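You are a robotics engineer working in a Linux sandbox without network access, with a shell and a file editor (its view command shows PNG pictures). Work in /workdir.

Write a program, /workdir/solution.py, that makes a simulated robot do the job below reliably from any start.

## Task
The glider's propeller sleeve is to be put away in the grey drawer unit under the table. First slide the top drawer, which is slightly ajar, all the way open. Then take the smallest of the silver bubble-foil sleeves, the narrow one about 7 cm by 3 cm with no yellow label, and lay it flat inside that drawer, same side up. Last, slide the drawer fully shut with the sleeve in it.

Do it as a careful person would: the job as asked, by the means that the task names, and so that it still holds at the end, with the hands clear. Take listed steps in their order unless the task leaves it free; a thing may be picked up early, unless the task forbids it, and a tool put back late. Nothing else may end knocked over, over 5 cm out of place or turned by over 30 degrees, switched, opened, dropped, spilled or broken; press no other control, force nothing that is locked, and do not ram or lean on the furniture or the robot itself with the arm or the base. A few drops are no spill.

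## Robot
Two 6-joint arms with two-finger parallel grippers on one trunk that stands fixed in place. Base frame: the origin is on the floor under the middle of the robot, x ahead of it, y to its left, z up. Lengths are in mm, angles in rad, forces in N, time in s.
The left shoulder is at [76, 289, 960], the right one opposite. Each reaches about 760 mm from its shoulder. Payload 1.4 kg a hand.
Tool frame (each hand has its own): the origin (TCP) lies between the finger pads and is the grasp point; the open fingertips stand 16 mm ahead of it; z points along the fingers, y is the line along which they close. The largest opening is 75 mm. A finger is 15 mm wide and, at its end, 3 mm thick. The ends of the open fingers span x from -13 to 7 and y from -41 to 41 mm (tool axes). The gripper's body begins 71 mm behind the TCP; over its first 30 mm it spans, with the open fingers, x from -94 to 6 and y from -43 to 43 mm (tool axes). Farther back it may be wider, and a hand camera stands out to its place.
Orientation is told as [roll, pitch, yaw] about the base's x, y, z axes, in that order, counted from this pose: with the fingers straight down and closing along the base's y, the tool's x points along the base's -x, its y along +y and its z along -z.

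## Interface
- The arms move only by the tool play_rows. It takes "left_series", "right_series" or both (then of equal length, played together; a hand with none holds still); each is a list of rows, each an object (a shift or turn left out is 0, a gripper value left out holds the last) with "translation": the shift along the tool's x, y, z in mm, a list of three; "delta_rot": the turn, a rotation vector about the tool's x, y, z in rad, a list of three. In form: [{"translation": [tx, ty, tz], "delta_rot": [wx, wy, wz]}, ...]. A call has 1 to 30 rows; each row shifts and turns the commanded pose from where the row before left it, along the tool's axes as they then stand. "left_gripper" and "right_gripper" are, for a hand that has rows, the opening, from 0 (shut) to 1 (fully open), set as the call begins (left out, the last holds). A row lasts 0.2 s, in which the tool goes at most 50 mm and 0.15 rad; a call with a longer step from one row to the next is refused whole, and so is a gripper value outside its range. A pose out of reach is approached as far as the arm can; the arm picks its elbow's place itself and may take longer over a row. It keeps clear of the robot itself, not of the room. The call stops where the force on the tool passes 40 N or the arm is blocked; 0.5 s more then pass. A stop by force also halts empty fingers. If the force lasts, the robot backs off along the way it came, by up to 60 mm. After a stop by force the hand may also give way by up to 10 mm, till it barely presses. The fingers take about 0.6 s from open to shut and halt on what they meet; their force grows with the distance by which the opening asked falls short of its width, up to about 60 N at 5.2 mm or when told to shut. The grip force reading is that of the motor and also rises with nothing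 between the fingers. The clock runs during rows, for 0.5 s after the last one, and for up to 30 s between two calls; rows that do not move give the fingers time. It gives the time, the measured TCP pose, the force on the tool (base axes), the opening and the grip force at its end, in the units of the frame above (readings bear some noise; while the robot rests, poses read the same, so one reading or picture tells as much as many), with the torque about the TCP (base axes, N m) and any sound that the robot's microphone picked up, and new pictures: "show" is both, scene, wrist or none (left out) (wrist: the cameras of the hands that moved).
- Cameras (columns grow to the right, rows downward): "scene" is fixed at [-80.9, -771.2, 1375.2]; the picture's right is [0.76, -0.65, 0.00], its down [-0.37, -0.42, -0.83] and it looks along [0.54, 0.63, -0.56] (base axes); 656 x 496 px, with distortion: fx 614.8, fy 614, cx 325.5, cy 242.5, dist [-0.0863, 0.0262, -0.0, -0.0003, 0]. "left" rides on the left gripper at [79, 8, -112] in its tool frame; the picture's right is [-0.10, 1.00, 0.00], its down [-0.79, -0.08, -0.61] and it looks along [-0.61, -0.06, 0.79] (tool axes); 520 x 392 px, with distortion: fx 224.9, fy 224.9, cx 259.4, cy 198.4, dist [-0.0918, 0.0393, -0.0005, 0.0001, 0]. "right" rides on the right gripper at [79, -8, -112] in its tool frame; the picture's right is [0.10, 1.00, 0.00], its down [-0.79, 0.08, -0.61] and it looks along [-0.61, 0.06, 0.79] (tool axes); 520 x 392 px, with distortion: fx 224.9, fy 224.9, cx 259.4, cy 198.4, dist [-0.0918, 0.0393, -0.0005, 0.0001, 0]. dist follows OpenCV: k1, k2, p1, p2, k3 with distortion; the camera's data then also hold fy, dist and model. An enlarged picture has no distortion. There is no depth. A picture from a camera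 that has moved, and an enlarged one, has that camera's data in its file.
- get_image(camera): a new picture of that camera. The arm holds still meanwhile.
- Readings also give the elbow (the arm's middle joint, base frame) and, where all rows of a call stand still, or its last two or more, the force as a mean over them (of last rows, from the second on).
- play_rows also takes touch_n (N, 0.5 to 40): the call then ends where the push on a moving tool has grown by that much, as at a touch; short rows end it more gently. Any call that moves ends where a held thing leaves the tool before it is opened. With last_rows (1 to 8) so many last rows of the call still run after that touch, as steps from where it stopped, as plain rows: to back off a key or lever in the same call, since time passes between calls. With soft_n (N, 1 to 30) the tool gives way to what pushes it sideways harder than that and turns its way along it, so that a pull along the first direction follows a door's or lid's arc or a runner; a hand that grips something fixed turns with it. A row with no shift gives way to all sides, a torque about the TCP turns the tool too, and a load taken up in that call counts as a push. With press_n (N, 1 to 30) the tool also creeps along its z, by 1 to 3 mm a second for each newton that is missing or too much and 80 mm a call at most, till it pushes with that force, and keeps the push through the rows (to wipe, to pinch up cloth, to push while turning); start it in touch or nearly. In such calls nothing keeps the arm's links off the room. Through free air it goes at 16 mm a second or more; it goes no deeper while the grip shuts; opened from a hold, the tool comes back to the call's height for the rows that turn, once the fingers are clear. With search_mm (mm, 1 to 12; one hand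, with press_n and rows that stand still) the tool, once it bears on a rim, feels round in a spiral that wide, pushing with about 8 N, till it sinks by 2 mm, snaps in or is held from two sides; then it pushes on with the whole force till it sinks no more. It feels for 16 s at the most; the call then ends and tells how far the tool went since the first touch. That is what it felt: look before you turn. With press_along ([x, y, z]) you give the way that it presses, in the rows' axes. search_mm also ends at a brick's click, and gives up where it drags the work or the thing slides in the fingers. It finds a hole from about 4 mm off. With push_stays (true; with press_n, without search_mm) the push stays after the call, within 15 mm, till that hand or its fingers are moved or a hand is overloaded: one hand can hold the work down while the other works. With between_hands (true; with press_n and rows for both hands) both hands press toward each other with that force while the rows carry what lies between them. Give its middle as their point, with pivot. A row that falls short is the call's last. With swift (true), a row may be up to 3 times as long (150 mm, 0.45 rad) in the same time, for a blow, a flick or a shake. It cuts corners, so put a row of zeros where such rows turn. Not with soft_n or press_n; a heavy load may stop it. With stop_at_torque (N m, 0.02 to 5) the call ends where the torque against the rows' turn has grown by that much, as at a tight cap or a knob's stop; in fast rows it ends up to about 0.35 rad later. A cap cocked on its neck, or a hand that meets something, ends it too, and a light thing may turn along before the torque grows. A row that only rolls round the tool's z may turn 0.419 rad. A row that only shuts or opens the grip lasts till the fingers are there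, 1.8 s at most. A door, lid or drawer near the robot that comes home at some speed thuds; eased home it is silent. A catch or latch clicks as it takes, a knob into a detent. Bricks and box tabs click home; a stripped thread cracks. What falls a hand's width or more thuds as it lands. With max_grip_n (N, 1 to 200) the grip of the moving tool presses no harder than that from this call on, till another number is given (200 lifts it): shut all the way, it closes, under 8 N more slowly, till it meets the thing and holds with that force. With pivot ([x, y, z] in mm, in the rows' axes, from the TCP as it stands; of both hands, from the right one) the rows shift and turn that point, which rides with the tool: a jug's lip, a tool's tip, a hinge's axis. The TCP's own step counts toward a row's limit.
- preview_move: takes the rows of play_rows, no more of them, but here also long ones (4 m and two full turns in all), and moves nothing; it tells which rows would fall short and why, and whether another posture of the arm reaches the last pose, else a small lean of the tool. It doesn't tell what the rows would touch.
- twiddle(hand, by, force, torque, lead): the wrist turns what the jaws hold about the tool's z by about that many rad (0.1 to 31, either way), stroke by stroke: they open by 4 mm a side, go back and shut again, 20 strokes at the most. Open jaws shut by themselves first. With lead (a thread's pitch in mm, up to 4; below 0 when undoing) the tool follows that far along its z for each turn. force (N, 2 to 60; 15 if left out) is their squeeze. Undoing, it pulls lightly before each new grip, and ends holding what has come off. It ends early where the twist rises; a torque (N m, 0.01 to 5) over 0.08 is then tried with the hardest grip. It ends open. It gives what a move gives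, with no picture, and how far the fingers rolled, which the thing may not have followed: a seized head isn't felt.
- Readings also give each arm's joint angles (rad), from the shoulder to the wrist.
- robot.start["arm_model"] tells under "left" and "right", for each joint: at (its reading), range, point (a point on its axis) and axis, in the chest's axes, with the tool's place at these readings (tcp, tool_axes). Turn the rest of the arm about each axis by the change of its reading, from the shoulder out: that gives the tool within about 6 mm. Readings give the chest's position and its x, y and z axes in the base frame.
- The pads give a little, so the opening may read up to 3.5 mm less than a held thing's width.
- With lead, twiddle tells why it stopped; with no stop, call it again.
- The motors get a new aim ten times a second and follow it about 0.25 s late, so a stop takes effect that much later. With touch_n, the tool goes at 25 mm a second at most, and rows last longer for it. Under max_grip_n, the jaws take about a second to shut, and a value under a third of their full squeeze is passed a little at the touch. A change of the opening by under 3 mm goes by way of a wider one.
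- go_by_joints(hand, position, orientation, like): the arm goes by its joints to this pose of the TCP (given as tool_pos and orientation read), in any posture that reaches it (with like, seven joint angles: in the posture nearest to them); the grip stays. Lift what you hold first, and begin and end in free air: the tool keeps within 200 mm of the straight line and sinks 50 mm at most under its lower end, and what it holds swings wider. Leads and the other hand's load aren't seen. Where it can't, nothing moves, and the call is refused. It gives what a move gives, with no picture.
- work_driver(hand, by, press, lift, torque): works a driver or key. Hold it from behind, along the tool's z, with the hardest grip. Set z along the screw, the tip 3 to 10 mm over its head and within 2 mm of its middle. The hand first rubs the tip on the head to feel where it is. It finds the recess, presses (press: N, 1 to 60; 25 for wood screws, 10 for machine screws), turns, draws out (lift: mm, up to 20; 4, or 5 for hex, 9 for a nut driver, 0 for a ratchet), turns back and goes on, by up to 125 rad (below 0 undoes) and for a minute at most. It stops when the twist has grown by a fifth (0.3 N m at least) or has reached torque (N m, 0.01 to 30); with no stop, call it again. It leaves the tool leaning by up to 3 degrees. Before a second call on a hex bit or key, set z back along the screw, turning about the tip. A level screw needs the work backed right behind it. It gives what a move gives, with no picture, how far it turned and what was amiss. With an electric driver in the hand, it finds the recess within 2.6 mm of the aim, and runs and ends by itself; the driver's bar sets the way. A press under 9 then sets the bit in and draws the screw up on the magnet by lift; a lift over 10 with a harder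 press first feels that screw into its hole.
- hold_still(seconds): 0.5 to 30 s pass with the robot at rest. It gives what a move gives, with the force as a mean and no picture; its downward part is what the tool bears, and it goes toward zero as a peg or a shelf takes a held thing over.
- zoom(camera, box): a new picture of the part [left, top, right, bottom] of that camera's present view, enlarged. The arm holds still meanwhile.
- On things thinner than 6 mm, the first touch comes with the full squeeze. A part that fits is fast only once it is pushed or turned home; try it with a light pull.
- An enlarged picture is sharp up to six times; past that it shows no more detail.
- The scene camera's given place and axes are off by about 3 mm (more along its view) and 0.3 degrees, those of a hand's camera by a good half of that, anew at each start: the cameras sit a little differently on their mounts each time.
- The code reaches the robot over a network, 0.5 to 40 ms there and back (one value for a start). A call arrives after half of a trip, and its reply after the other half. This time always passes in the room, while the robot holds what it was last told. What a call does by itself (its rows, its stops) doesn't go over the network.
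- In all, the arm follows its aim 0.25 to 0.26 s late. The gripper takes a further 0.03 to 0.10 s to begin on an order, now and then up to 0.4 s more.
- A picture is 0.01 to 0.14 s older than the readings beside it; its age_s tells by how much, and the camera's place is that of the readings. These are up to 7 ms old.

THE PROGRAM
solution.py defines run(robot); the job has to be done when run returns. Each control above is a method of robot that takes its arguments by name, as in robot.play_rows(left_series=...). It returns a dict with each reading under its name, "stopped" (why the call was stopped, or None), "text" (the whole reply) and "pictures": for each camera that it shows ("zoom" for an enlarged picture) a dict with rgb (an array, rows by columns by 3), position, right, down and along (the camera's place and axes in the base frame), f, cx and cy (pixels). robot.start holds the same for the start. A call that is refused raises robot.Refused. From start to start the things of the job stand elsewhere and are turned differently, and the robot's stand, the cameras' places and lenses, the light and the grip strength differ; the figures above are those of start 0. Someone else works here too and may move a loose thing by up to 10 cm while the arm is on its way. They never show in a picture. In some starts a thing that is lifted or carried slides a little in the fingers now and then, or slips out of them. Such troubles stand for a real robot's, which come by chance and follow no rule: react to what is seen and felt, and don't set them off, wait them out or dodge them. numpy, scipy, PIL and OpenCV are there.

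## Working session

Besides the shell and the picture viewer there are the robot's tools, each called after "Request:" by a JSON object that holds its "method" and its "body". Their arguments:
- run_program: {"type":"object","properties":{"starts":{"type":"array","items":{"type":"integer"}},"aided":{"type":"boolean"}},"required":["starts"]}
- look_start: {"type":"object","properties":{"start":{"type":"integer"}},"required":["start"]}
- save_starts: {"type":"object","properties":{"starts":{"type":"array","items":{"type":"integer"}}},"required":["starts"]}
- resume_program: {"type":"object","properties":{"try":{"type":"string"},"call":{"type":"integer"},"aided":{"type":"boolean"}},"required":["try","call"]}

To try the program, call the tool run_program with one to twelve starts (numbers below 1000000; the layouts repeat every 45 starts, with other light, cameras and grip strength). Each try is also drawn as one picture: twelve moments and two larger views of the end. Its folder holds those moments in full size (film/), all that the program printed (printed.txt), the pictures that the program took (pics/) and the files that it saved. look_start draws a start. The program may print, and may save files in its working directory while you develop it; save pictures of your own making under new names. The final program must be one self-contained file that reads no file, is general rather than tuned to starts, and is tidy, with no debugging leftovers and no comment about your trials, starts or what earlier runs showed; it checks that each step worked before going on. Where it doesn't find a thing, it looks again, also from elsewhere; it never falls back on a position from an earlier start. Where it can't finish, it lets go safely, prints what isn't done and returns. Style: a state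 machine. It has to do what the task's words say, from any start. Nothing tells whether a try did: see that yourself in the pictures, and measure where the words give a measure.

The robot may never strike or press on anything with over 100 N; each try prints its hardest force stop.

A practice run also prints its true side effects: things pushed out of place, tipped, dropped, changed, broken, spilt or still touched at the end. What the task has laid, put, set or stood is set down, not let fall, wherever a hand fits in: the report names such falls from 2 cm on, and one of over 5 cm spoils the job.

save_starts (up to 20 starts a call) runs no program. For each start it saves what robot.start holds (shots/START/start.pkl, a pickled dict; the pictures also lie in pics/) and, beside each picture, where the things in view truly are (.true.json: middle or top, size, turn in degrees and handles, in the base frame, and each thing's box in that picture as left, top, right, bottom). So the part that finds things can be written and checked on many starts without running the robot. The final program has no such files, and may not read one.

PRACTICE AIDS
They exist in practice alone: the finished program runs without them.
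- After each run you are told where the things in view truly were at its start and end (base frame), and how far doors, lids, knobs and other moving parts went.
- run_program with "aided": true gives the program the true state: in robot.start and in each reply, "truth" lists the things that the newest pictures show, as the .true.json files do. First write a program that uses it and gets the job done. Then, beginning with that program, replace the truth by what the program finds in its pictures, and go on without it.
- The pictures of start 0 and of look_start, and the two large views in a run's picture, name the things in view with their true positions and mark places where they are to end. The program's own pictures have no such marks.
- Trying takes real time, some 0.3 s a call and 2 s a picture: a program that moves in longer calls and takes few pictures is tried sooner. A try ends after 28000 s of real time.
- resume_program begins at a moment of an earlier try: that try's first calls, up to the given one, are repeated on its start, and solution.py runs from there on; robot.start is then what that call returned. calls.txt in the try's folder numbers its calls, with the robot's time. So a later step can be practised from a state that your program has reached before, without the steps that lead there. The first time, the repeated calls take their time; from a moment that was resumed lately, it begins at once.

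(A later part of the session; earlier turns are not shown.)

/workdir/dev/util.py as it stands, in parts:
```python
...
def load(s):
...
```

```bash
cd /workdir/dev && python3 -c "
from util import *
for s in (0,45,1,46,6,51,17,62):
    d,R,o,S,T=load(s); c=d['pictures']['scene']; w=d['pictures']['left']
    print(s,o,S['centre'],S['yaw'],c['position'],c['f'],c['rgb'].shape,w['f'],w['rgb'].shape,d['left_tool_pos'],(np.array(w['position'])-d['left_tool_pos']))
print(sorted(round(load(s)[0]['pictures']['left']['f']) for s in range(65)))
"
cat > p_model.py <<'EOF'
"""Put the propeller sleeve away in the top drawer under the table.

A state machine: find the table and the drawer, open the drawer, pick the sleeve up (turning it
or bringing it nearer first where no grasp reaches it), lay it in the drawer, shut the drawer.
Lengths are in mm and angles in rad.
"""
import itertools

import cv2
import numpy as np
from scipy.spatial.transform import Rotation

HANDS = ("left", "right")
UP = np.array([0.0, 0.0, 1.0])

# The furniture, in the desk frame: the origin is on the floor under the middle of the handle of
# the shut top drawer, x points into the drawer unit, y to the left, z up.
TABLE_Z = 800.0
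TABLE_FRONT, TABLE_LEFT = -32.0, 420.0
HANDLE_Z, HANDLE_HALF = 601.0, 98.0
LOWER_HANDLES_Z = (488.0, 375.0, 262.0)
PANEL_X, PANEL_Z, PANEL_HALF = (31.0, 50.0), (547.0, 657.0), 275.0
WALL_Y, WALL_TOP = 237.0, 635.0
FLOOR_Z, FLOOR_X, FLOOR_HALF = 578.0, (66.0, 524.0), 230.0
TRAVEL = 445.0
SLEEVE_LENGTH, SLEEVE_WIDTH, SLEEVE_HEIGHT = 73.0, 32.0, 9.0

# The robot.
UPPER_ARM, FOREARM, ELBOW_BEND, WRIST_LINK = 264.0, 252.2, 0.2401, 73.7
TOOL_LENGTH, TOOL_OFFSET, TIP = 166.3, 44.2, 16.0
JOINT_MIN = np.array([-2.58, -1.536, 0.035, -1.536, 0.035, -2.059])
JOINT_MAX = np.array([2.58, 2.059, 3.054, 1.536, 3.107, 2.059])
FULL_OPENING = 75.0
STAND = [((-80, -430, 798), (170, 430, 860)), ((-80, -80, 0), (80, 80, 800)),
         ((-260, -45, 860), (10, 45, 1700))]
FINGERS_DOWN = np.diag([-1.0, 1.0, -1.0])


class Trouble(Exception):
    """A step could not be done."""


# ------------------------------------------------------------------------------------ geometry

def unit(v):
    v = np.asarray(v, float)
    return v / np.linalg.norm(v, axis=-1, keepdims=True)


def dot(a, b):
    return (a * b).sum(-1)


def level(angle):
    """The level unit vector with this heading."""
    angle = np.asarray(angle, float)
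    return np.stack([np.cos(angle), np.sin(angle), np.zeros_like(angle)], -1)


def wrap(angle, period=2 * np.pi):
    return (angle + period / 2) % period - period / 2


def turn(axis, angle):
    return Rotation.from_rotvec(np.asarray(axis) * np.asarray(angle)[..., None]).as_matrix()


def attitude(heading, pitch, roll=0.0):
    """Tool axes: fingers pointing along heading, pitch below level; at roll 0 the jaws close level."""
    heading, pitch, roll = np.broadcast_arrays(heading, pitch, roll)
    z = np.cos(pitch)[..., None] * level(heading) - np.sin(pitch)[..., None] * UP
    y = level(heading + np.pi / 2)
    x = np.cross(y, z)
    c, s = np.cos(roll)[..., None], np.sin(roll)[..., None]
    return np.stack([c * x + s * y, c * y - s * x, z], -1)


def grid(*axes):
    """All combinations of the values, one flat array for each axis."""
    return [a.ravel() for a in np.meshgrid(*axes, indexing="ij")]


def degrees(first, last, step):
    return np.radians(np.arange(first, last + 1e-6, step))


def arm_root(hand):
    return np.array([60.0, 300.0 if hand == "left" else -300.0, 960.0])


def inverse(hand, p, R):
    """Joint angles (in the right arm's signs) and the reach to spare, for tool poses."""
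    x, z = R[..., 0], R[..., 2]
    wrist = p - TOOL_OFFSET * x - TOOL_LENGTH * z - arm_root(hand)
    q1 = np.arctan2(wrist[..., 1], wrist[..., 0])
    out, side = level(q1), level(q1 + np.pi / 2)
    lean = wrap(np.arctan2(dot(z, out), z[..., 2]) - 2.6) + 2.6
    link = np.sin(lean)[..., None] * out + np.cos(lean)[..., None] * UP
    r = dot(wrist, out) - 20 - WRIST_LINK * np.sin(lean)
    h = wrist[..., 2] - WRIST_LINK * np.cos(lean)
    span = np.hypot(r, h)
    bend = np.arccos(np.clip((span ** 2 - UPPER_ARM ** 2 - FOREARM ** 2) / (2 * UPPER_ARM * FOREARM), -1, 1))
    q2 = np.arctan2(r, h) - np.arctan2(FOREARM * np.sin(bend), UPPER_ARM + FOREARM * np.cos(bend))
    q3 = bend + ELBOW_BEND
    q5 = np.pi / 2 + np.arcsin(np.clip(dot(z, side), -1, 1))
    back = np.cross(side, link)
    q6 = np.arctan2(dot(np.cross(back, x), z), dot(back, x))
    return np.stack([q1, q2, q3, lean - q2 - q3, q5, q6], -1), UPPER_ARM + FOREARM - span


def forward(hand, q):
    """Tool pose and the spheres (centres, radii) that cover the arm's links, for joint angles."""
    q1, q2, q3, q4, q5, q6 = np.moveaxis(np.asarray(q, float), -1, 0)
    out, side = level(q1), level(q1 + np.pi / 2)

    def along(lean):
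        return np.sin(lean)[..., None] * out + np.cos(lean)[..., None] * UP

    shoulder = arm_root(hand) + 20 * out
    elbow = shoulder + UPPER_ARM * along(q2)
    knuckle = elbow + 60 * along(q2 + q3 - np.pi / 2)
    wrist = elbow + FOREARM * along(q2 + q3 - ELBOW_BEND)
    link = along(q2 + q3 + q4)
    pivot = wrist + WRIST_LINK * link
    back = np.cross(side, link)
    z = np.sin(q5)[..., None] * link - np.cos(q5)[..., None] * side
    x = np.cos(q6)[..., None] * back + np.sin(q6)[..., None] * np.cross(z, back)
    R = np.stack([x, np.cross(z, x), z], -1)
    spheres = [(shoulder + t * (elbow - shoulder), 36) for t in (0.2, 0.35, 0.5, 0.65, 0.8)]
    spheres += [(knuckle + t * (wrist - knuckle), 32) for t in (0.2, 0.35, 0.5, 0.65, 0.8)]
    spheres += [(elbow, 48), (knuckle, 45), (wrist, 40), (wrist + 35 * link, 38), (pivot - 55 * back, 36)]
    centres = np.stack([c for c, _ in spheres], -2)
    return pivot + TOOL_LENGTH * z + TOOL_OFFSET * x, R, centres, np.array([r for _, r in spheres], float)


def hand_spheres(opening):
    """Spheres (x, y, z, radius in tool axes) that cover the fingers, and the rest of the hand."""
    fingers, body = [], []
    for s in (-1, 1):
        for z, thick, xs in ((16, 3, (-6, 7)), (-8, 6, (-22, 7)), (-33, 14, (-42, -18, 7))):
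            fingers += [(x, s * (opening / 2 + thick), z, 0) for x in xs]
        body += [(x, s * (opening / 2 + 22), z, 0) for z, x in
                 ((-52, -62), (-52, -28), (-52, 8), (-60, -94), (-74, -94), (-74, -44), (-74, 8))]
        body += [(x, s * 43, z, 0) for x in (-94, -44, 9) for z in (-75, -93)]
    body += [(-94, 0, -62, 0), (-80, 0, -105, 20), (9, 0, -80, 0)]
    body += [(-44, 0, z, 30) for z in (-110, -135, -160, -180)]
    body += [(x, 0, -128, 7) for x in (0, 18, 36, 54, 72)] + [(91, 0, -127, 19)]
    return np.array(fingers, float), np.array(body, float)


def box_gap(points, boxes):
    """Signed distance from each point to the nearest of the boxes (low corner, high corner)."""
    gap = np.full(points.shape[:-1], 1e4)
    for low, high in boxes:
        d = np.maximum(np.subtract(low, points), np.subtract(points, high))
        outside = np.maximum(d, 0)
        gap = np.minimum(gap, np.sqrt(dot(outside, outside)) + np.minimum(d.max(-1), 0))
    return gap


class Desk:
    """Where the table with its drawer unit stands, and what an arm has to keep clear of."""

    def __init__(self, origin, yaw):
        self.origin, self.yaw = np.array([origin[0], origin[1], 0.0]), yaw
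        self.axes = turn(UP, yaw)
        self.inward = self.axes[:, 0]
        self.clutter = []

    def to_base(self, local):
        return np.asarray(local, float) @ self.axes.T + self.origin

    def to_local(self, point):
        return (np.asarray(point, float) - self.origin) @ self.axes

    def fixed_boxes(self):
        return [((TABLE_FRONT, -2500, TABLE_Z - 40), (1200, TABLE_LEFT, TABLE_Z)),
                ((-5, -2500, 680), (1200, 395, TABLE_Z - 40)),
                ((-10, 315, 0), (70, 395, 760)),
                ((PANEL_X[0], -290, 0), (600, 290, 545)),
                ((PANEL_X[1], -290, 0), (600, 290, 680)),
                ((-7, -HANDLE_HALF, 250), (31, HANDLE_HALF, 495)),
                ((-2000, 700, 0), (1200, 1400, 1000))] + self.clutter

    @staticmethod
    def drawer_boxes():
        """The top drawer, shut: panel, box front, two walls, floor with what lies on it, handle."""
        return [((PANEL_X[0], -PANEL_HALF, PANEL_Z[0]), (PANEL_X[1], PANEL_HALF, PANEL_Z[1])),
                ((PANEL_X[1], -WALL_Y, 560), (FLOOR_X[0], WALL_Y, WALL_TOP)),
                ((PANEL_X[1], FLOOR_HALF, 560), (FLOOR_X[1], WALL_Y + 7, WALL_TOP)),
                ((PANEL_X[1], -WALL_Y - 7, 560), (FLOOR_X[1], -FLOOR_HALF, WALL_TOP)),
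                ((PANEL_X[1], -WALL_Y, 555), (FLOOR_X[1], WALL_Y, FLOOR_Z)),
                ((-6, -HANDLE_HALF, HANDLE_Z - 6), (6, HANDLE_HALF, HANDLE_Z + 6))]

    def clearance(self, hand, q, opening, slid, fingers=True, other=None):
        """The least distance between the arm at q and the room, with the drawer slid out so far."""
        p, R, centres, radii = forward(hand, q)
        tips, body = hand_spheres(opening)
        spheres = np.vstack([tips, body]) if fingers else body
        points = np.concatenate([centres, p[..., None, :] + spheres[:, :3] @ np.swapaxes(R, -1, -2)], -2)
        radii = np.concatenate([radii, spheres[:, 3]])
        local = self.to_local(points)
        shift = np.asarray(slid, float)[..., None, None] * np.array([1.0, 0, 0])
        gap = np.minimum(box_gap(local, self.fixed_boxes()), box_gap(local + shift, self.drawer_boxes()))
        gap = np.minimum(gap, box_gap(points, STAND + ([other] if other else [])))
        own = np.linalg.norm(points[..., -7:, None, :] - centres[..., None, :11, :], axis=-1) - radii[:11]
        return np.minimum((gap - radii).min(-1), (own.min(-1) - radii[-7:]).min(-1))


def joint_margin(q):
    return np.minimum(q - JOINT_MIN, JOINT_MAX - q).min(-1)
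EOF
cat > t_feas.py <<'EOF'
from util import *
from p_model import *
import time
def desk_of(s):
    d,R,o,S,T=load(s); return Desk(o+40*R[:,0],np.arctan2(R[1,0],R[0,0])),np.array(S['centre']),np.radians(S['yaw'])
if __name__=='__main__':
  q=np.array([0.3,0.5,1.5,0.4,1.2,0.7]); p,R,_,_=forward('left',q); print(inverse('left',p,R))
  for s in range(45):
    D,c,yaw=desk_of(s); line=f'{s:2d} '
    for hand in HANDS:
        m,flip,pitch,off=grid(degrees(-50,50,5),[0,np.pi],degrees(14,126,4),[-16,-8,0,8,16])
        R=attitude(yaw+m+flip,pitch)
        tip=np.array([c[0],c[1],800])+off[:,None]*level(yaw)
        low=np.where(pitch<np.pi/2,7,-6)
        p=tip-TIP*R[...,2]-low[:,None]*R[...,0]
        q,sl=inverse(hand,p,R)
        ok=(sl>4)&(joint_margin(q)>0.05)
        cl=np.full(len(p),-99.); cl[ok]=D.clearance(hand,q[ok],60,445,fingers=False)
        ok&=cl>12
        if not ok.any(): line+=f'| {hand} none'.ljust(60); continue
        cost=np.abs(m)*57+np.abs(pitch-np.pi/2)*57*0.1+np.abs(off)*0.3; cost[~ok]=1e9; i=cost.argmin()
        line+=f'| {hand} mis {np.degrees(m[i]):.0f} pitch {np.degrees(pitch[i]):.0f} off {off[i]} slack {sl[i]:.0f} cl {cl[i]:.0f}'.ljust(60)
    print(line)
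EOF
python3 t_feas.py
```

```text
0 [ 602. -140.    0.] [661.0, 233.0, 804.0] -7.0 [ -80.9 -771.2 1375.2] 614.8 (496, 656, 3) 224.9 (392, 520, 3) [320.4, 89.8, 965.9] [-78.4   8.4 112.5]
45 [ 602. -140.    0.] [661.0, 233.0, 804.0] -7.0 [ 410.5  757.2 1573.5] 614.8 (496, 656, 3) 224.9 (392, 520, 3) [308.2, 125.4, 965.5] [-78.    9.8 112.1]
1 [ 468. -171.    0.] [723.0, -150.0, 804.0] 118.0 [ 187.   627.1 1471.4] 601.8 (496, 656, 3) 224.9 (392, 520, 3) [260.6, 74.3, 1003.3] [-76.8   7.6 113.2]
46 [ 468. -171.    0.] [723.0, -151.0, 804.0] 118.0 [ 537.   441.8 1621.7] 614.8 (496, 656, 3) 224.9 (392, 520, 3) [264.2, 63.6, 1008.8] [-78.6   8.4 112.5]
6 [ 468. -242.    0.] [763.0, -16.0, 804.0] 153.0 [ 808.6  425.7 1712. ] 614.8 (496, 656, 3) 224.9 (392, 520, 3) [269.8, 45.7, 965.4] [-80.5   8.3 112.2]
51 [ 468. -242.    0.] [763.0, -16.0, 804.0] 153.0 [1008.   501.1 1411.6] 614.8 (496, 656, 3) 224.9 (392, 520, 3) [265.8, 66.3, 965.5] [-78.7   8.6 111.7]
17 [ 539. -100.    0.] [731.0, 3.0, 804.0] 46.0 [ 914.6  563.3 1381.7] 614.8 (496, 656, 3) 224.9 (392, 520, 3) [304.2, 135.7, 965.2] [-79.2   7.6 112.2]
62 [ 539. -100.    0.] [731.0, 3.0, 804.0] 46.0 [ 572.2  628.5 1446.5] 614.8 (496, 656, 3) 224.9 (392, 520, 3) [295.0, 158.3, 998.8] [-78.4   7.3 112.2]
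[225, 225, 225, 225, 225, 225, 225, 225, 225, 225, 225, 225, 225, 225, 225, 225, 225, 225, 225, 225, 225, 225, 225, 225, 225, 225, 225, 225, 225, 225, 225, 225, 225, 225, 225, 225, 225, 225, 225, 225, 225, 225, 225, 225, 225, 225, 225, 225, 225, 225, 225, 225, 225, 225, 225, 225, 225, 225, 225, 225, 225, 225, 225, 225, 225]
(array([0.3, 0.5, 1.5, 0.4, 1.2, 0.7]), np.float64(99.0230749305602))
 0 | left mis 0 pitch 58 off 0 slack 17 cl 41                  | right none                                                
 1 | left none                                                 | right none                                                
 2 | left mis -30 pitch 18 off 0 slack 4 cl 19                 | right none                                                
 3 | left mis 5 pitch 102 off 0 slack 5 cl 23                  | right none                                                
 4 | left mis 0 pitch 22 off 0 slack 7 cl 40                   | right none                                                
 5 | left mis 0 pitch 30 off 0 slack 6 cl 29                   | right none                                                
 6 | left mis 0 pitch 14 off 8 slack 7 cl 21                   | right mis 30 pitch 14 off 8 slack 5 cl 15                 
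 7 | left mis 0 pitch 90 off 0 slack 74 cl 34                  | right none                                                
 8 | left mis 50 pitch 38 off 0 slack 12 cl 14                 | right mis -50 pitch 14 off 0 slack 11 cl 15               
 9 | left mis 0 pitch 70 off 0 slack 5 cl 32                   | right mis 45 pitch 14 off 0 slack 5 cl 17                 
10 | left mis 0 pitch 90 off 0 slack 51 cl 32                  | right none                                                
11 | left mis -30 pitch 14 off 0 slack 8 cl 15                 | right mis 0 pitch 54 off 0 slack 15 cl 42                 
12 | left mis 0 pitch 90 off 0 slack 55 cl 32                  | right none                                                
13 | left mis 0 pitch 50 off 0 slack 15 cl 42                  | right none                                                
14 | left mis 0 pitch 98 off 0 slack 7 cl 25                   | right none                                                
15 | left mis 0 pitch 14 off -8 slack 7 cl 15                  | right none                                                
16 | left mis 0 pitch 54 off 0 slack 12 cl 37                  | right mis 0 pitch 34 off 0 slack 10 cl 37                 
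17 | left mis -40 pitch 14 off 0 slack 8 cl 15                 | right mis -35 pitch 22 off 0 slack 12 cl 18               
18 | left mis 0 pitch 26 off 0 slack 15 cl 29                  | right mis 0 pitch 74 off 0 slack 18 cl 34                 
19 | left mis 0 pitch 90 off 0 slack 91 cl 35                  | right none                                                
20 | left mis -10 pitch 14 off -16 slack 8 cl 15               | right mis -5 pitch 14 off -16 slack 6 cl 15               
21 | left mis 50 pitch 42 off 0 slack 7 cl 14                  | right none                                                
22 | left mis 0 pitch 70 off 0 slack 8 cl 34                   | right none                                                
23 | left mis 0 pitch 74 off 0 slack 4 cl 28                   | right none                                                
24 | left mis 0 pitch 90 off 0 slack 106 cl 36                 | right none                                                
25 | left mis 0 pitch 90 off 0 slack 36 cl 30                  | right none                                                
26 | left mis 0 pitch 30 off -8 slack 4 cl 14                  | right mis 0 pitch 34 off -8 slack 9 cl 15                 
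27 | left mis 0 pitch 90 off 0 slack 54 cl 32                  | right none                                                
28 | left mis 0 pitch 46 off 0 slack 19 cl 45                  | right none                                                
29 | left mis 0 pitch 90 off 0 slack 145 cl 38                 | right mis 15 pitch 14 off -16 slack 5 cl 14               
30 | left mis 0 pitch 90 off 0 slack 144 cl 38                 | right mis -20 pitch 34 off -8 slack 9 cl 14               
31 | left mis 0 pitch 50 off 0 slack 8 cl 42                   | right none                                                
32 | left mis 0 pitch 42 off 8 slack 5 cl 14                   | right none                                                
33 | left mis 0 pitch 34 off 0 slack 13 cl 13                  | right mis 0 pitch 26 off -8 slack 12 cl 19                
34 | left mis 0 pitch 90 off 0 slack 157 cl 39                 | right none                                                
35 | left mis -10 pitch 14 off -16 slack 6 cl 15               | right mis -10 pitch 22 off 0 slack 13 cl 14               
36 | left mis -30 pitch 42 off -16 slack 5 cl 19               | right none                                                
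37 | left mis 0 pitch 42 off 0 slack 16 cl 45                  | right mis 20 pitch 18 off 0 slack 10 cl 20                
38 | left mis 0 pitch 90 off 0 slack 75 cl 34                  | right none                                                
39 | left mis 0 pitch 42 off 0 slack 11 cl 14                  | right none                                                
40 | left mis 0 pitch 90 off 0 slack 58 cl 32                  | right none                                                
41 | left mis 40 pitch 42 off 0 slack 7 cl 14                  | right none                                                
42 | left mis 0 pitch 90 off 0 slack 130 cl 38                 | right none                                                
43 | left mis 0 pitch 54 off 0 slack 4 cl 40                   | right mis 10 pitch 14 off -16 slack 9 cl 15               
44 | left mis 0 pitch 86 off 0 slack 5 cl 24                   | right none                                                
```

```bash
cd /workdir/dev && cat > p_motion.py <<'EOF'


# -------------------------------------------------------------------------------------- motion

def line(start, goal, step):
    """Evenly spaced joint angles from start to goal, both included."""
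    return np.linspace(start, goal, int(np.ceil(np.abs(goal - start).max() / step)) + 2)


def find_route(start, goal, clearance, rng):
    """Joint-space waypoints from start to goal that keep clear: two trees grow toward each other."""
    ends = np.array([start, goal])
    at_ends = clearance(ends)

    def free(a, b, margin):
        path = line(a, b, 0.03)
        away = np.abs(path[:, None] - ends).max(-1)
        need = np.minimum(margin, (at_ends - 3 + 40 * away).min(-1))
        return bool((clearance(path) >= need).all())

    for margin in (30, 20, 12):
        if free(start, goal, margin):
            return [start, goal]
        trees = [[(start, None)], [(goal, None)]]
        for step in range(500):
            grown, other = trees[step % 2], trees[1 - step % 2]
            aim = start + rng.random() * (goal - start) + rng.normal(size=6) * 0.55
            aim = np.clip(aim, JOINT_MIN + 0.1, JOINT_MAX - 0.1)
            aim[2] = max(aim[2], ELBOW_BEND + 0.4)
            near = min(grown, key=lambda node: np.linalg.norm(node[0] - aim))
            new = near[0] + (aim - near[0]) * min(1, 0.5 / np.linalg.norm(aim - near[0]))
            if not free(near[0], new, margin):
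                continue
            grown.append((new, near))
            meet = min(other, key=lambda node: np.linalg.norm(node[0] - new))
            if not free(new, meet[0], margin):
                continue
            halves = [[], []]
            for half, node in zip(halves, (grown[-1], meet)):
                while node:
                    half.append(node[0])
                    node = node[1]
            path = halves[step % 2][::-1] + halves[1 - step % 2]
            path = [q for a, b in zip(path, path[1:]) for q in line(a, b, 0.25)[:-1]] + [goal]
            route, here = [start], 0
            while here < len(path) - 1:
                here = next(k for k in range(len(path) - 1, here, -1)
                            if k == here + 1 or free(path[here], path[k], margin))
                route.append(path[here])
            return route
    raise Trouble("no clear way for the arm")


class Arm:
    """One arm: its readings (p, R, width) and the pose it was last told to take (aim_p, aim_R)."""

    def __init__(self, robot, hand):
        self.robot, self.hand = robot, hand
        self.read(robot.start)
        self.aim_p, self.aim_R = self.p, self.R
        self.aim_known = True
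        self.opening = self.width

    def read(self, reply):
        self.reply = reply
        self.p = np.array(reply[self.hand + "_tool_pos"], float)
        self.R = Rotation.from_euler("xyz", reply[self.hand + "_orientation"]).as_matrix() @ FINGERS_DOWN
        self.width = reply[self.hand + "_grip_width"]
        self.force = np.array(reply[self.hand + "_ft_force"], float)

    def joints(self):
        return inverse(self.hand, self.aim_p, self.aim_R)[0]

    def play(self, rows, opening=None, **options):
        """Play the rows; False if the robot stopped or fell short."""
        if opening is not None:
            self.opening = opening
            options[self.hand + "_gripper"] = float(np.clip(opening / FULL_OPENING, 0, 1))
        self.read(self.robot.play_rows(**{self.hand + "_series": rows}, **options))
        return not self.reply["stopped"] and "out of reach" not in self.reply["text"]

    def follow(self, poses, speed=35.0, **options):
        """Go through the poses on straight lines, speed mm a row at most; False if stopped."""
        rows, p, R = [], self.aim_p, self.aim_R
        for goal_p, goal_R in poses:
            twist = Rotation.from_matrix(R.T @ goal_R).as_rotvec()
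            count = max(1, int(np.ceil(max(np.linalg.norm(goal_p - p) / speed, np.linalg.norm(twist) / 0.13))))
            for _ in range(count):
                rows.append({"translation": (R.T @ (goal_p - p) / count).tolist(),
                             "delta_rot": (twist / count).tolist()})
                R = R @ Rotation.from_rotvec(twist / count).as_matrix()
            p, R = goal_p, goal_R
        self.aim_p, self.aim_R = p, R
        for first in range(0, len(rows), 30):
            if not self.play(rows[first:first + 30], **options):
                self.lose_aim()
                return False
        return True

    def lose_aim(self):
        self.aim_p, self.aim_R, self.aim_known = self.p, self.R, False

    def shift(self, by, speed=35.0, **options):
        return self.follow([(self.aim_p + by, self.aim_R)], speed, **options)

    def grip(self, opening, rows=1, **options):
        return self.follow([(self.aim_p, self.aim_R)] * rows, opening=opening, **options)

    def restate_aim(self):
        """After a stop, tell the arm the pose it stands in, so that rows count from a known one."""
        if not self.aim_known:
            angles = Rotation.from_matrix(self.aim_R @ FINGERS_DOWN).as_euler("xyz")
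            self.read(self.robot.go_by_joints(hand=self.hand, position=self.aim_p.tolist(),
                                              orientation=angles.tolist()))
            self.aim_known = True

    def travel(self, route, opening=None):
        """Follow joint-space waypoints; False if stopped."""
        path = np.vstack([line(a, b, 0.02)[1:] for a, b in zip(route, route[1:])])
        p, R = forward(self.hand, path)[:2]
        poses, last_p, last_q = [], self.aim_p, route[0]
        for k, q in enumerate(path):
            if k == len(path) - 1 or np.linalg.norm(p[k] - last_p) > 28 or np.abs(q - last_q).max() > 0.09:
                poses.append((p[k], R[k]))
                last_p, last_q = p[k], q
        return self.follow(poses, 48.0, opening=opening)
EOF
cat > dbg.py <<'EOF'

np.set_printoptions(precision=1,suppress=True,linewidth=200)
def log(a,tag):
    r=a.reply; h=a.hand
    extra=[l[:260] for l in r['text'].split('\n') if not l.startswith(('left_','right_','chest','time_s','truth')) and 'allow a turn' not in l]
    print(f"{tag} {h[0]} t={r['time_s']} p={a.p} err={a.p-a.aim_p} rot={Rotation.from_matrix(a.R@a.aim_R.T).as_rotvec()*57.3} F={a.force} w={a.width} gf={r[h+'_finger_force']} {extra if extra else ''}")
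def truth(r,name):
    for t in r.get('truth',[]):
        if t['name']==name: return t
def true_sleeve(robot):
    t=truth(robot.get_image(camera='scene'),'padded propeller sleeve')
    print('   SLEEVE',t['centre'],t['yaw'],'tilt',t['tilt'],t['foot_top_z'])
    return np.array(t['centre']),np.radians(t['yaw'])
def true_desk(robot):
    t=truth(robot.start,'top table drawer unit drawer'); a=-np.array(t['axis']); yaw=np.radians(round(np.degrees(np.arctan2(a[1],a[0]))))
    return Desk(np.array(t['handles'][0])+t['now']*level(yaw),yaw)
EOF
cat > e2.py <<'EOF'
def run(robot):
    D=true_desk(robot); A=Arm(robot,'left'); B=Arm(robot,'right'); rng=np.random.default_rng(0)
    def go(a,p,R,opening=None):
        a.restate_aim()
        q,sl=inverse(a.hand,p,R)
        a.travel(find_route(a.joints(),q,lambda q:D.clearance(a.hand,q,75,40),rng),opening); log(a,f'go slack{sl:.0f}')
    p,R=forward('right',np.array([-0.2,-0.6,2.3,1.2,1.57,0]))[:2]; go(B,p,R)
    def tcp(tip,R): return tip-TIP*R[:,2]-7*R[:,0]
    c,yaw=true_sleeve(robot)
    robot.zoom(camera='scene',box=[230,100,340,183])
    R=attitude(yaw,np.radians(52)); g=tcp(np.array([c[0],c[1],800])+4*level(yaw),R)
    go(A,g+[-20,0,70],R,60); robot.get_image(camera='left')
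    A.follow([(g+[0,0,25],R)],show='wrist'); log(A,'hover')
    robot.zoom(camera='left',box=[180,90,340,210])
    A.follow([(g+[0,0,8],R)],10); log(A,'near'); print('g',g)
    down=(R.T@-UP).tolist()
    A.grip(None,rows=6,press_n=3,press_along=down,show='wrist'); log(A,'press')
    A.grip(None,rows=3); log(A,'still')
    A.grip(0,max_grip_n=12,show='wrist'); log(A,'grip'); true_sleeve(robot)
    A.shift(40*UP,10,show='wrist'); log(A,'lift'); true_sleeve(robot)
    robot.zoom(camera='scene',box=[230,100,340,183])
    A.lose_aim(); A.restate_aim(); log(A,'restate')
    A.follow([(g+[0,-90,30],R)]); log(A,'side')
    for z in (12,8,4,0,-4,-8,-12):
        A.follow([(g+[0,-90,z],R)],10); log(A,f'down{z}')
    true_sleeve(robot)
    A.grip(55); log(A,'open'); A.shift(50*UP,15,show='wrist'); log(A,'up')
    # skewed squeeze
    for mis in (30,45,-55):
        c,yaw=true_sleeve(robot)
        yaw=wrap(yaw,np.pi)
        h=yaw-np.radians(mis)*np.sign(yaw+0.25)*np.sign(mis)
        R=attitude(h,np.radians(44)); g=tcp(np.array([c[0],c[1],800])+4*level(h),R); print('mis',mis,'heading',np.degrees(h))
        go(A,g+[0,0,30],R,75)
        A.follow([(g+[0,0,-10],R)],8,show='wrist'); log(A,'down')
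        A.grip(0,max_grip_n=12,show='wrist'); log(A,'grip'); true_sleeve(robot)
        A.grip(70); A.shift(50*UP,15); log(A,'up')
    # drag by pressing on top
    c,yaw=true_sleeve(robot)
    R=attitude(-0.25,np.radians(48)); g=tcp(np.array([c[0],c[1],809]),R)
    go(A,g+[0,0,30],R,0)
    A.follow([(g+[0,0,-12],R)],8,show='wrist'); log(A,'down')
    A.shift(np.array([0,40.,0]),8,show='wrist'); log(A,'drag'); true_sleeve(robot)
    A.shift(50*UP,15); log(A,'up'); true_sleeve(robot)
EOF
cat p_model.py p_motion.py dbg.py e2.py > ../solution.py
```

```text
(no output)
```

Request:
{"method": "run_program", "body": {"starts": [0], "aided": true}}

```text
start 0: the program ran to its end; ended at 69 s after 57 calls; force stops 0; side effects: none; picture: runs/009_start0/film.png
truly, at the start (base frame, mm): top table drawer unit drawer middle [837.0, -140.0, 588.0], slid to 40.0 (shut 0.0, open 445.0); padded propeller sleeve middle [661.0, 233.0, 804.0], turned -7.0 degrees
truly, at the end (base frame, mm): top table drawer unit drawer middle [837.0, -140.0, 588.0], slid to 40.0 (shut 0.0, open 445.0); padded propeller sleeve middle [759.0, 214.0, 804.0], turned -2.0 degrees; throttle stick middle [959.0, 180.0, 851.0], turned to -28.0 degrees (shut -28.0, open 28.0); calibrate button middle [914.0, 70.0, 842.0], slid to -0.0 (shut 0.0, open 2.0); radio transmitter middle [1004.0, 130.0, 826.0], turned -90.0 degrees; transmitter power switch middle [972.0, 136.0, 849.0], slid to 0.0 (shut 0.0, open 12.0); rate switch middle [1003.0, 196.0, 855.0], turned to -18.0 degrees (shut -18.0, open 18.0); aileron stick middle [968.0, 80.0, 854.0], turned to -0.0 degrees (shut -28.0, open 28.0); flap switch middle [1003.0, 64.0, 855.0], turned to -18.0 degrees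 (shut -18.0, open 18.0)
truly, parts that move: top table drawer unit drawer slides from 0 (shut) to 445 (open) mm: 40 at the start, 40 to 40 on the way, 40 at the end; calibrate button slides from 0 (shut) to 2 (open) mm: -0 at the start, -0 to -0 on the way, -0 at the end; throttle stick turns from -28 (shut) to 28 (open) degrees: -28 at the start, -28 to -28 on the way, -28 at the end; transmitter power switch slides from 0 (shut) to 12 (open) mm: 0 at the start, 0 to 0 on the way, 0 at the end; aileron stick turns from -28 (shut) to 28 (open) degrees: -0 at the start, -0 to -0 on the way, -0 at the end; rate switch turns from -18 (shut) to 18 (open) degrees: -18 at the start, -18 to -18 on the way, -18 at the end; flap switch turns from -18 (shut) to 18 (open) degrees: -18 at the start, -18 to -18 on the way, -18 at the end; servo tester switch slides from 0 (shut) to 12 (open) mm: 0 at the start, 0 to 0 on the way, 0 at the end
  SLEEVE [708.0, 182.0, 804.0] -19.0 tilt 0 [800.0, 809.0]
mis 45 heading 26.0
go slack-14 l t=38.9 p=[691.  186.4 840.3] err=[-1.3  1.8 -3.4] rot=[ 0.   0.1 -0.3] F=[ 9.3 -2.1 -1.5] w=74.9 gf=0.0 
down l t=40.2 p=[697.8 184.4 828.4] err=[0. 0. 0.] rot=[0. 0. 0.] F=[-2.8  1.2  0.5] w=74.9 gf=0.0 ['left hand out of reach, approached as far as the arm can: row 4 (row 4: the arm is stretched; short by 7.0 mm and 0.0 rad)']
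grip l t=45.6 p=[696.9 183.9 826.3] err=[-0.9 -0.5 -2.1] rot=[0.3 0.1 0.2] F=[ 2.8 -0.4 -0.7] w=0.0 gf=0.5 
   SLEEVE [759.0, 214.0, 804.0] -2.0 tilt 0 [800.0, 809.0]
up l t=47.5 p=[696.2 184.  823.2] err=[0. 0. 0.] rot=[0. 0. 0.] F=[-0.1 -0.3 -0.6] w=69.8 gf=0.1 ['left hand out of reach, approached as far as the arm can: row 1 (row 1: the arm is stretched; short by 7.0 mm and 0.0 rad)']
   SLEEVE [759.0, 214.0, 804.0] -2.0 tilt 0 [800.0, 809.0]
mis -55 heading -57.00000000000001
go slack-84 l t=52.4 p=[675.  216.7 833.4] err=[ 0.5 -0.7  0.9] rot=[ 0.2 -0.1  0.3] F=[ 6.6 -1.4 -1.8] w=74.9 gf=0.0 
down l t=53.1 p=[675.  216.4 834.7] err=[0. 0. 0.] rot=[0. 0. 0.] F=[-3.   0.1  0.4] w=74.9 gf=0.0 ['left hand out of reach, approached as far as the arm can: row 1 (row 1: the arm is stretched; short by 8.0 mm and 0.0 rad)']
grip l t=58.2 p=[672.8 216.5 828. ] err=[-2.2  0.1 -6.7] rot=[-0.   0.8 -0.4] F=[ 1.2 -0.7 -1. ] w=0.0 gf=0.0 
   SLEEVE [759.0, 214.0, 804.0] -2.0 tilt 0 [800.0, 809.0]
up l t=60.4 p=[671.9 216.9 845.3] err=[0. 0. 0.] rot=[0. 0. 0.] F=[ 0.5 -0.4 -0.9] w=69.8 gf=0.1 ['left hand out of reach, approached as far as the arm can: row 2 (row 2: the arm is stretched; short by 7.0 mm and 0.0 rad)']
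   SLEEVE [759.0, 214.0, 804.0] -2.0 tilt 0 [800.0, 809.0]
go slack-46 l t=65.7 p=[709.8 221.6 854. ] err=[0.7 1.5 6.8] rot=[ 0.1 -0.4  0.2] F=[-7.5  2.1  1.2] w=5.0 gf=0.0 
down l t=66.4 p=[709.5 221.4 846.1] err=[0. 0. 0.] rot=[0. 0. 0.] F=[-2.3  0.1  0.6] w=0.0 gf=23.8 ['left hand out of reach, approached as far as the arm can: row 1 (row 1: the arm is stretched; short by 7.0 mm and 0.0 rad)']
drag l t=68.0 p=[708.4 257.9 839. ] err=[-1.1 -3.5 -7.1] rot=[0.  0.9 0.3] F=[11.1 -1.2 -2.5] w=0.0 gf=23.5 
   SLEEVE [759.0, 214.0, 804.0] -2.0 tilt 0 [800.0, 809.0]
up l t=69.2 p=[708.8 258.1 874.4] err=[0. 0. 0.] rot=[0. 0. 0.] F=[ 0.4 -0.5 -0.9] w=0.0 gf=24.0 ['left hand out of reach, approached as far as the arm can: row 3 (row 3: the arm is stretched; short by 13.0 mm and 0.0 rad)']
   SLEEVE [759.0, 214.0, 804.0] -2.0 tilt 0 [800.0, 809.0]
```

```bash
cd /workdir/runs && d=$(ls -d *start0 | tail -1); echo $d; head -n 42 $d/printed.txt | cut -c1-420; ls $d/pics | grep -E 'left.png|zoom.png' | tr '\n' ' '
```

```text
009_start0
go slack250 r t=3.0 p=[ 196.3 -327.5  964.9] err=[ 3.  -0.3  2.7] rot=[-0.5 -0.6  0.1] F=[-1.7 -1.1  0. ] w=75.0 gf=0.0 
   SLEEVE [661.0, 233.0, 804.0] -7.0 tilt 0 [800.0, 809.0]
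go slack42 l t=6.1 p=[636.6 231.5 890.3] err=[-4.1 -1.5  3.4] rot=[0.  0.1 0. ] F=[-9.2  0.9 -0.4] w=60.0 gf=0.0 
hover l t=7.1 p=[656.3 231.5 842.7] err=[-4.4 -1.5  0.8] rot=[0.1 0.5 0.2] F=[-9.6  0.9  0.4] w=60.0 gf=0.1 
near l t=8.1 p=[662.3 231.2 834.6] err=[ 1.6 -1.8  9.7] rot=[-0.1 -0.6  0.3] F=[-0.2 -0.4  1.3] w=60.0 gf=0.0 
g [660.7 233.  816.9]
press l t=9.8 p=[663.3 232.1 821.6] err=[ 2.6 -0.9 -3.3] rot=[-0.1 -0.7  0.3] F=[-0.6 -0.6  3.6] w=60.0 gf=0.1 
still l t=11.0 p=[663.3 232.1 821.7] err=[ 2.6 -0.9 -3.2] rot=[-0.1 -0.7  0.3] F=[-0.3 -0.8  3. ] w=60.0 gf=0.0 
grip l t=15.1 p=[666.2 236.6 820.8] err=[ 5.5  3.6 -4.1] rot=[ 0.6 -1.7  0.5] F=[3.5 0.3 3.3] w=0.0 gf=46.2 
   SLEEVE [701.0, 171.0, 804.0] -8.0 tilt 0 [800.0, 809.0]
lift l t=16.5 p=[658.3 236.1 832.4] err=[ -2.4   3.1 -32.5] rot=[0.6 1.  0.2] F=[-0.5 -0.2 -3.2] w=0.0 gf=45.5 
   SLEEVE [701.0, 171.0, 804.0] -8.0 tilt 0 [800.0, 809.0]
restate l t=17.4 p=[657.9 236.6 832. ] err=[-0.4  0.5 -0.4] rot=[ 0.1  0.2 -0. ] F=[ 3.2 -1.5  0.6] w=0.0 gf=46.0 
side l t=18.5 p=[662.3 143.2 850.7] err=[1.6 0.2 3.8] rot=[-0.1 -0.3 -0.3] F=[-12.7   4.2  -0.3] w=0.0 gf=45.7 
down12 l t=19.5 p=[662.8 141.5 838. ] err=[ 2.1 -1.5  9.1] rot=[-0.1 -0.4 -0.4] F=[-7.2  2.7  2. ] w=0.0 gf=45.6 
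down8 l t=20.2 p=[662.  141.8 833.8] err=[ 1.3 -1.2  8.9] rot=[-0.1 -0.3 -0.3] F=[ 2.3 -0.7  1.5] w=0.0 gf=45.8 
down4 l t=20.9 p=[661.8 141.6 829.1] err=[ 1.1 -1.4  8.2] rot=[-0.1 -0.3 -0.5] F=[ 3.8 -1.8  1.8] w=0.0 gf=46.1 
down0 l t=21.7 p=[661.4 142.  824.1] err=[ 0.7 -1.   7.2] rot=[-0.1 -0.2 -0.5] F=[ 3.8 -0.5  1. ] w=0.0 gf=45.5 
down-4 l t=22.4 p=[662.  141.  822.4] err=[ 1.3 -2.   9.5] rot=[-0.1 -0.4 -0.5] F=[-6.6  1.6  1.6] w=0.0 gf=45.6 
down-8 l t=23.2 p=[662.  140.9 821.2] err=[ 1.3 -2.1 12.3] rot=[-0.1 -0.3 -0.5] F=[2.3 0.3 4.1] w=0.0 gf=46.6 
down-12 l t=23.9 p=[662.2 141.2 821.2] err=[ 1.5 -1.8 16.3] rot=[-0.1 -0.4 -0.4] F=[ 7.  -1.   3.7] w=0.0 gf=46.0 
   SLEEVE [701.0, 171.0, 804.0] -8.0 tilt 0 [800.0, 809.0]
open l t=25.6 p=[663.  136.1 823.5] err=[ 2.3 -6.9 18.6] rot=[-0.9 -0.7 -0.8] F=[-0.2 -0.4 -0.1] w=55.2 gf=0.1 
up l t=26.9 p=[654.7 140.3 837.5] err=[ -6.   -2.7 -17.4] rot=[ 0.1  1.3 -0.4] F=[-1.   0.2 -1.9] w=55.2 gf=0.1 
   SLEEVE [706.0, 180.0, 804.0] -29.0 tilt 0 [800.0, 809.0]
mis 30 heading 0.999999999999995
go slack14 l t=27.9 p=[701.7 179.  851.7] err=[-1.7 -1.   5.6] rot=[ 0.  -0.3 -0.4] F=[-16.4   4.    0.1] w=75.0 gf=0.0 
down l t=29.4 p=[705.8 178.1 822.2] err=[ 2.4 -1.9 16.1] rot=[ 0.2 -1.  -0.1] F=[ 5.7 -2.5  4.5] w=75.0 gf=0.0 
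grip l t=33.8 p=[707.8 183.  821.1] err=[ 4.4  3.  15. ] rot=[ 0.5 -1.6  0.3] F=[-16.2   3.3   2.9] w=22.1 gf=15.9 
   SLEEVE [707.0, 182.0, 805.0] -19.0 tilt 0 [800.0, 809.0]
up l t=37.2 p=[702.  182.3 844. ] err=[ -1.4   2.3 -12.1] rot=[ 0.6  0.8 -0.1] F=[-4.   0.3 -1.8] w=69.8 gf=0.1 
   SLEEVE [708.0, 182.0, 804.0] -19.0 tilt 0 [800.0, 809.0]
mis 45 heading 26.0
go slack-14 l t=38.9 p=[691.  186.4 840.3] err=[-1.3  1.8 -3.4] rot=[ 0.   0.1 -0.3] F=[ 9.3 -2.1 -1.5] w=74.9 gf=0.0 
down l t=40.2 p=[697.8 184.4 828.4] err=[0. 0. 0.] rot=[0. 0. 0.] F=[-2.8  1.2  0.5] w=74.9 gf=0.0 ['left hand out of reach, approached as far as the arm can: row 4 (row 4: the arm is stretched; short by 7.0 mm and 0.0 rad)']
grip l t=45.6 p=[696.9 183.9 826.3] err=[-0.9 -0.5 -2.1] rot=[0.3 0.1 0.2] F=[ 2.8 -0.4 -0.7] w=0.0 gf=0.5 
   SLEEVE [759.0, 214.0, 804.0] -2.0 tilt 0 [800.0, 809.0]
up l t=47.5 p=[696.2 184.  823.2] err=[0. 0. 0.] rot=[0. 0. 0.] F=[-0.1 -0.3 -0.6] w=69.8 gf=0.1 ['left hand out of reach, approached as far as the arm can: row 1 (row 1: the arm is stretched; short by 7.0 mm and 0.0 rad)']
   SLEEVE [759.0, 214.0, 804.0] -2.0 tilt 0 [800.0, 809.0]
mis -55 heading -57.00000000000001
go slack-84 l t=52.4 p=[675.  216.7 833.4] err=[ 0.5 -0.7  0.9] rot=[ 0.2 -0.1  0.3] F=[ 6.6 -1.4 -1.8] w=74.9 gf=0.0 
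down l t=53.1 p=[675.  216.4 834.7] err=[0. 0. 0.] rot=[0. 0. 0.] F=[-3.   0.1  0.4] w=74.9 gf=0.0 ['left hand out of reach, approached as far as the arm can: row 1 (row 1: the arm is stretched; short by 8.0 mm and 0.0 rad)']
000_left.png 003_zoom.png 005_left.png 006_left.png 007_zoom.png 009_left.png 012_left.png 015_left.png 017_zoom.png 030_left.png 033_left.png 034_left.png 041_left.png 042_left.png 050_left.png 052_left.png 061_left.png 062_left.png 
```

```bash
cd /workdir/dev && cat > mont.py <<'EOF'
import sys,glob
from PIL import Image, ImageDraw
run=sys.argv[1]; cols=int(sys.argv[2]); names=sys.argv[3:]
fs=[f for n in names for f in sorted(glob.glob(f'/workdir/runs/{run}*/pics/{n}*.png') if '/' not in n else glob.glob(f'/workdir/runs/{run}*/{n}*.png'))]
w,h=(400,302)
import os
if os.environ.get('BIG'): w,h=520,392
W=Image.new('RGB',(w*cols,h*((len(fs)+cols-1)//cols)))
for i,f in enumerate(fs):
    im=Image.open(f).convert('RGB').resize((w,h),Image.LANCZOS).point(lambda v:255*(v/255)**0.8); ImageDraw.Draw(im).text((3,3),f.split('/')[3][:14]+' '+f.split('/')[-1],fill=(0,255,255))
    W.paste(im,((i%cols)*w,(i//cols)*h))
W.save('/tmp/a.png')
EOF
python3 mont.py 009 4 003 005 006 007 009 012 030 033 034 041 042 050
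```

```text
(no output)
```

View /tmp/a.png

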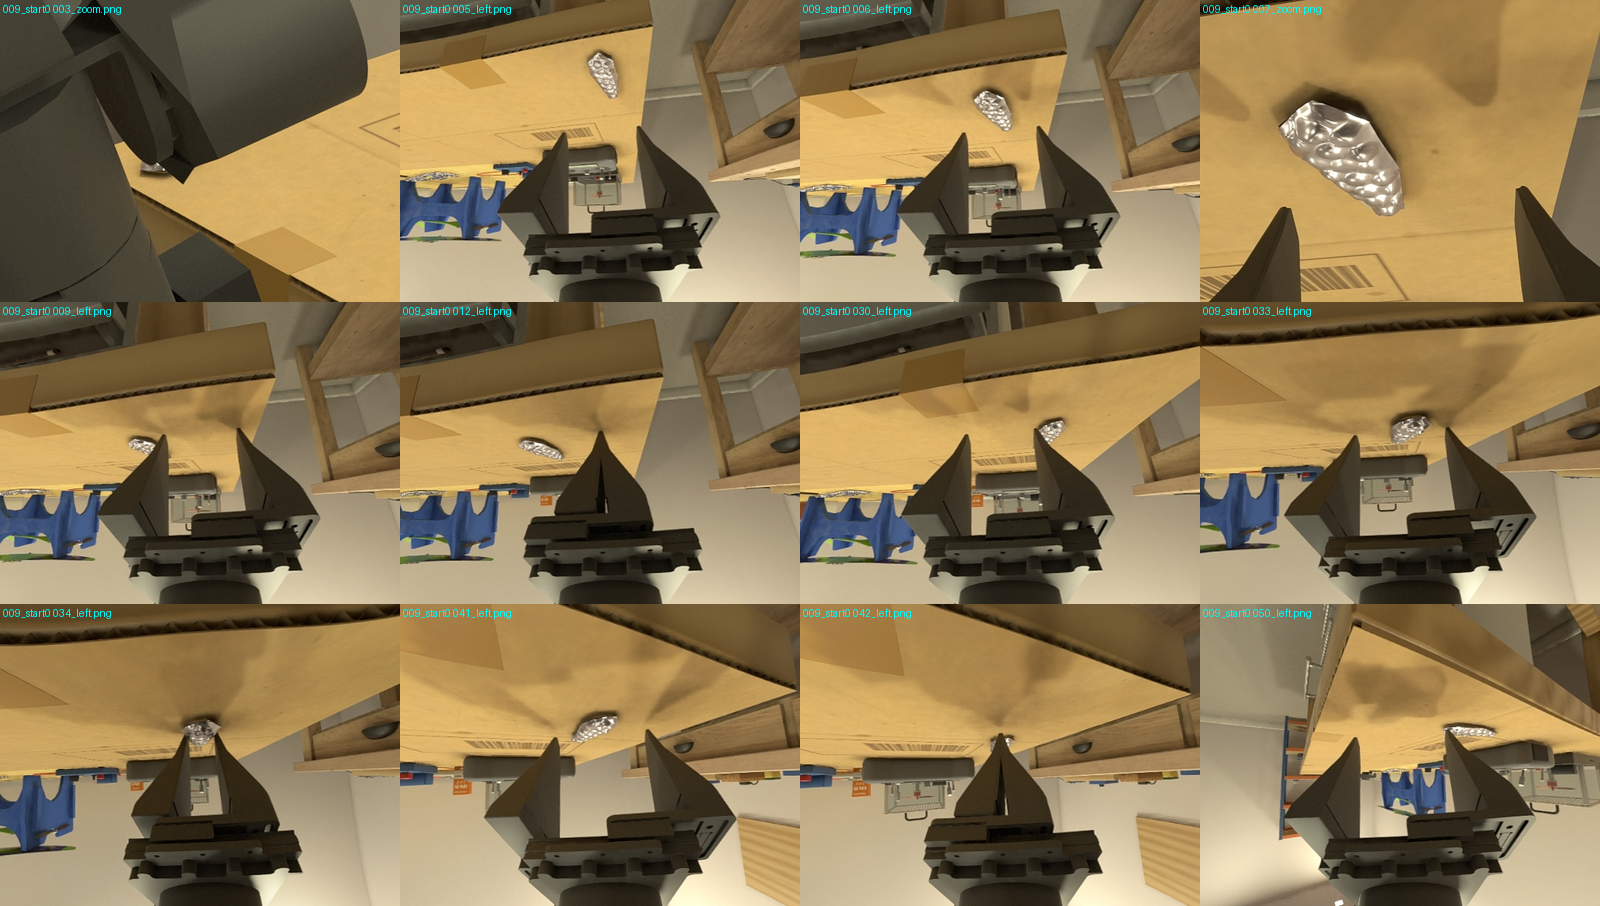

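```bash
cd /workdir/dev && cat > e3.py <<'EOF'
def run(robot):
    D=true_desk(robot); A=Arm(robot,'left'); B=Arm(robot,'right'); rng=np.random.default_rng(0)
    def go(a,p,R,opening=None):
        a.restate_aim()
        q,sl=inverse(a.hand,p,R)
        a.travel(find_route(a.joints(),q,lambda q:D.clearance(a.hand,q,75,40),rng),opening); log(a,f'go slack{sl:.0f}')
    def park(a):
        p,R=forward(a.hand,np.array([0.0,-0.6,2.3,1.2,1.57,0]))[:2]; go(a,p,R)
    park(A); park(B)
    def tcp(tip,R,w=0):
        tips=np.array([(x,s*(w/2+3),16) for x in (-6,7) for s in (-1,1)])@R.T
        return tip-TIP*R[:,2]-UP*(tips[:,2].min()-TIP*R[2,2])
    c,yaw=true_sleeve(robot)
    cam=robot.start['pictures']['scene']; q=c-cam['position']; u=cam['cx']+cam['f']*(q@cam['right'])/(q@cam['along']); v=cam['cy']+cam['f']*(q@cam['down'])/(q@cam['along'])
    robot.zoom(camera='scene',box=[int(u-55),int(v-41),int(u+55),int(v+41)]); print('ZOOM',c.tolist(),yaw)
    def az(c): d=c-arm_root('left'); return np.arctan2(d[1],d[0])
    def stroke(tag,tip,R,by,depth=14):
        g=tcp(tip,R); print(tag,'g',g,'slack',inverse('left',g,R)[1])
        go(A,g+[0,0,35],R,0)
        A.follow([(g-depth*UP,R)],8,show='wrist'); log(A,'down')
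        A.shift(by,8,show='wrist'); log(A,'stroke'); true_sleeve(robot)
        A.shift(55*UP,15); log(A,'up'); return true_sleeve(robot)
    h=az(c)
    c,yaw=stroke('drag44',np.array([c[0],c[1],809]),attitude(h,np.radians(44)),-25*level(h))
    c,yaw=stroke('drag44 side',np.array([c[0],c[1],809]),attitude(h,np.radians(44)),-40*level(h+np.pi/2))
    c,yaw=stroke('drag rolled',np.array([c[0],c[1],809]),attitude(h,np.radians(32),np.radians(70)),40*level(h+np.pi/2))
    def across(yaw,h):
        n=level(yaw+np.pi/2); return n if n@level(h)>0 else -n
    n=across(yaw,h); c0=np.array([c[0],c[1],800])
    c,yaw=stroke('pull end 44',c0+24*level(yaw)+36*n,attitude(h,np.radians(44)),-50*n,10)
    n=across(yaw,h); c0=np.array([c[0],c[1],800])
    c,yaw=stroke('push end 44',c0+24*level(yaw)-36*n,attitude(h,np.radians(44)),50*n,10)
    n=across(yaw,h); c0=np.array([c[0],c[1],800])
    c,yaw=stroke('pull end rolled',c0-24*level(yaw)+40*n,attitude(h,np.radians(32),np.radians(-70)),-55*n,10)
    n=across(yaw,h); c0=np.array([c[0],c[1],800])
    c,yaw=stroke('push end rolled',c0-24*level(yaw)-36*n,attitude(h,np.radians(32),np.radians(-70)),50*n,10)
EOF
cat p_model.py p_motion.py dbg.py e3.py > ../solution.py
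```

```text
(no output)
```

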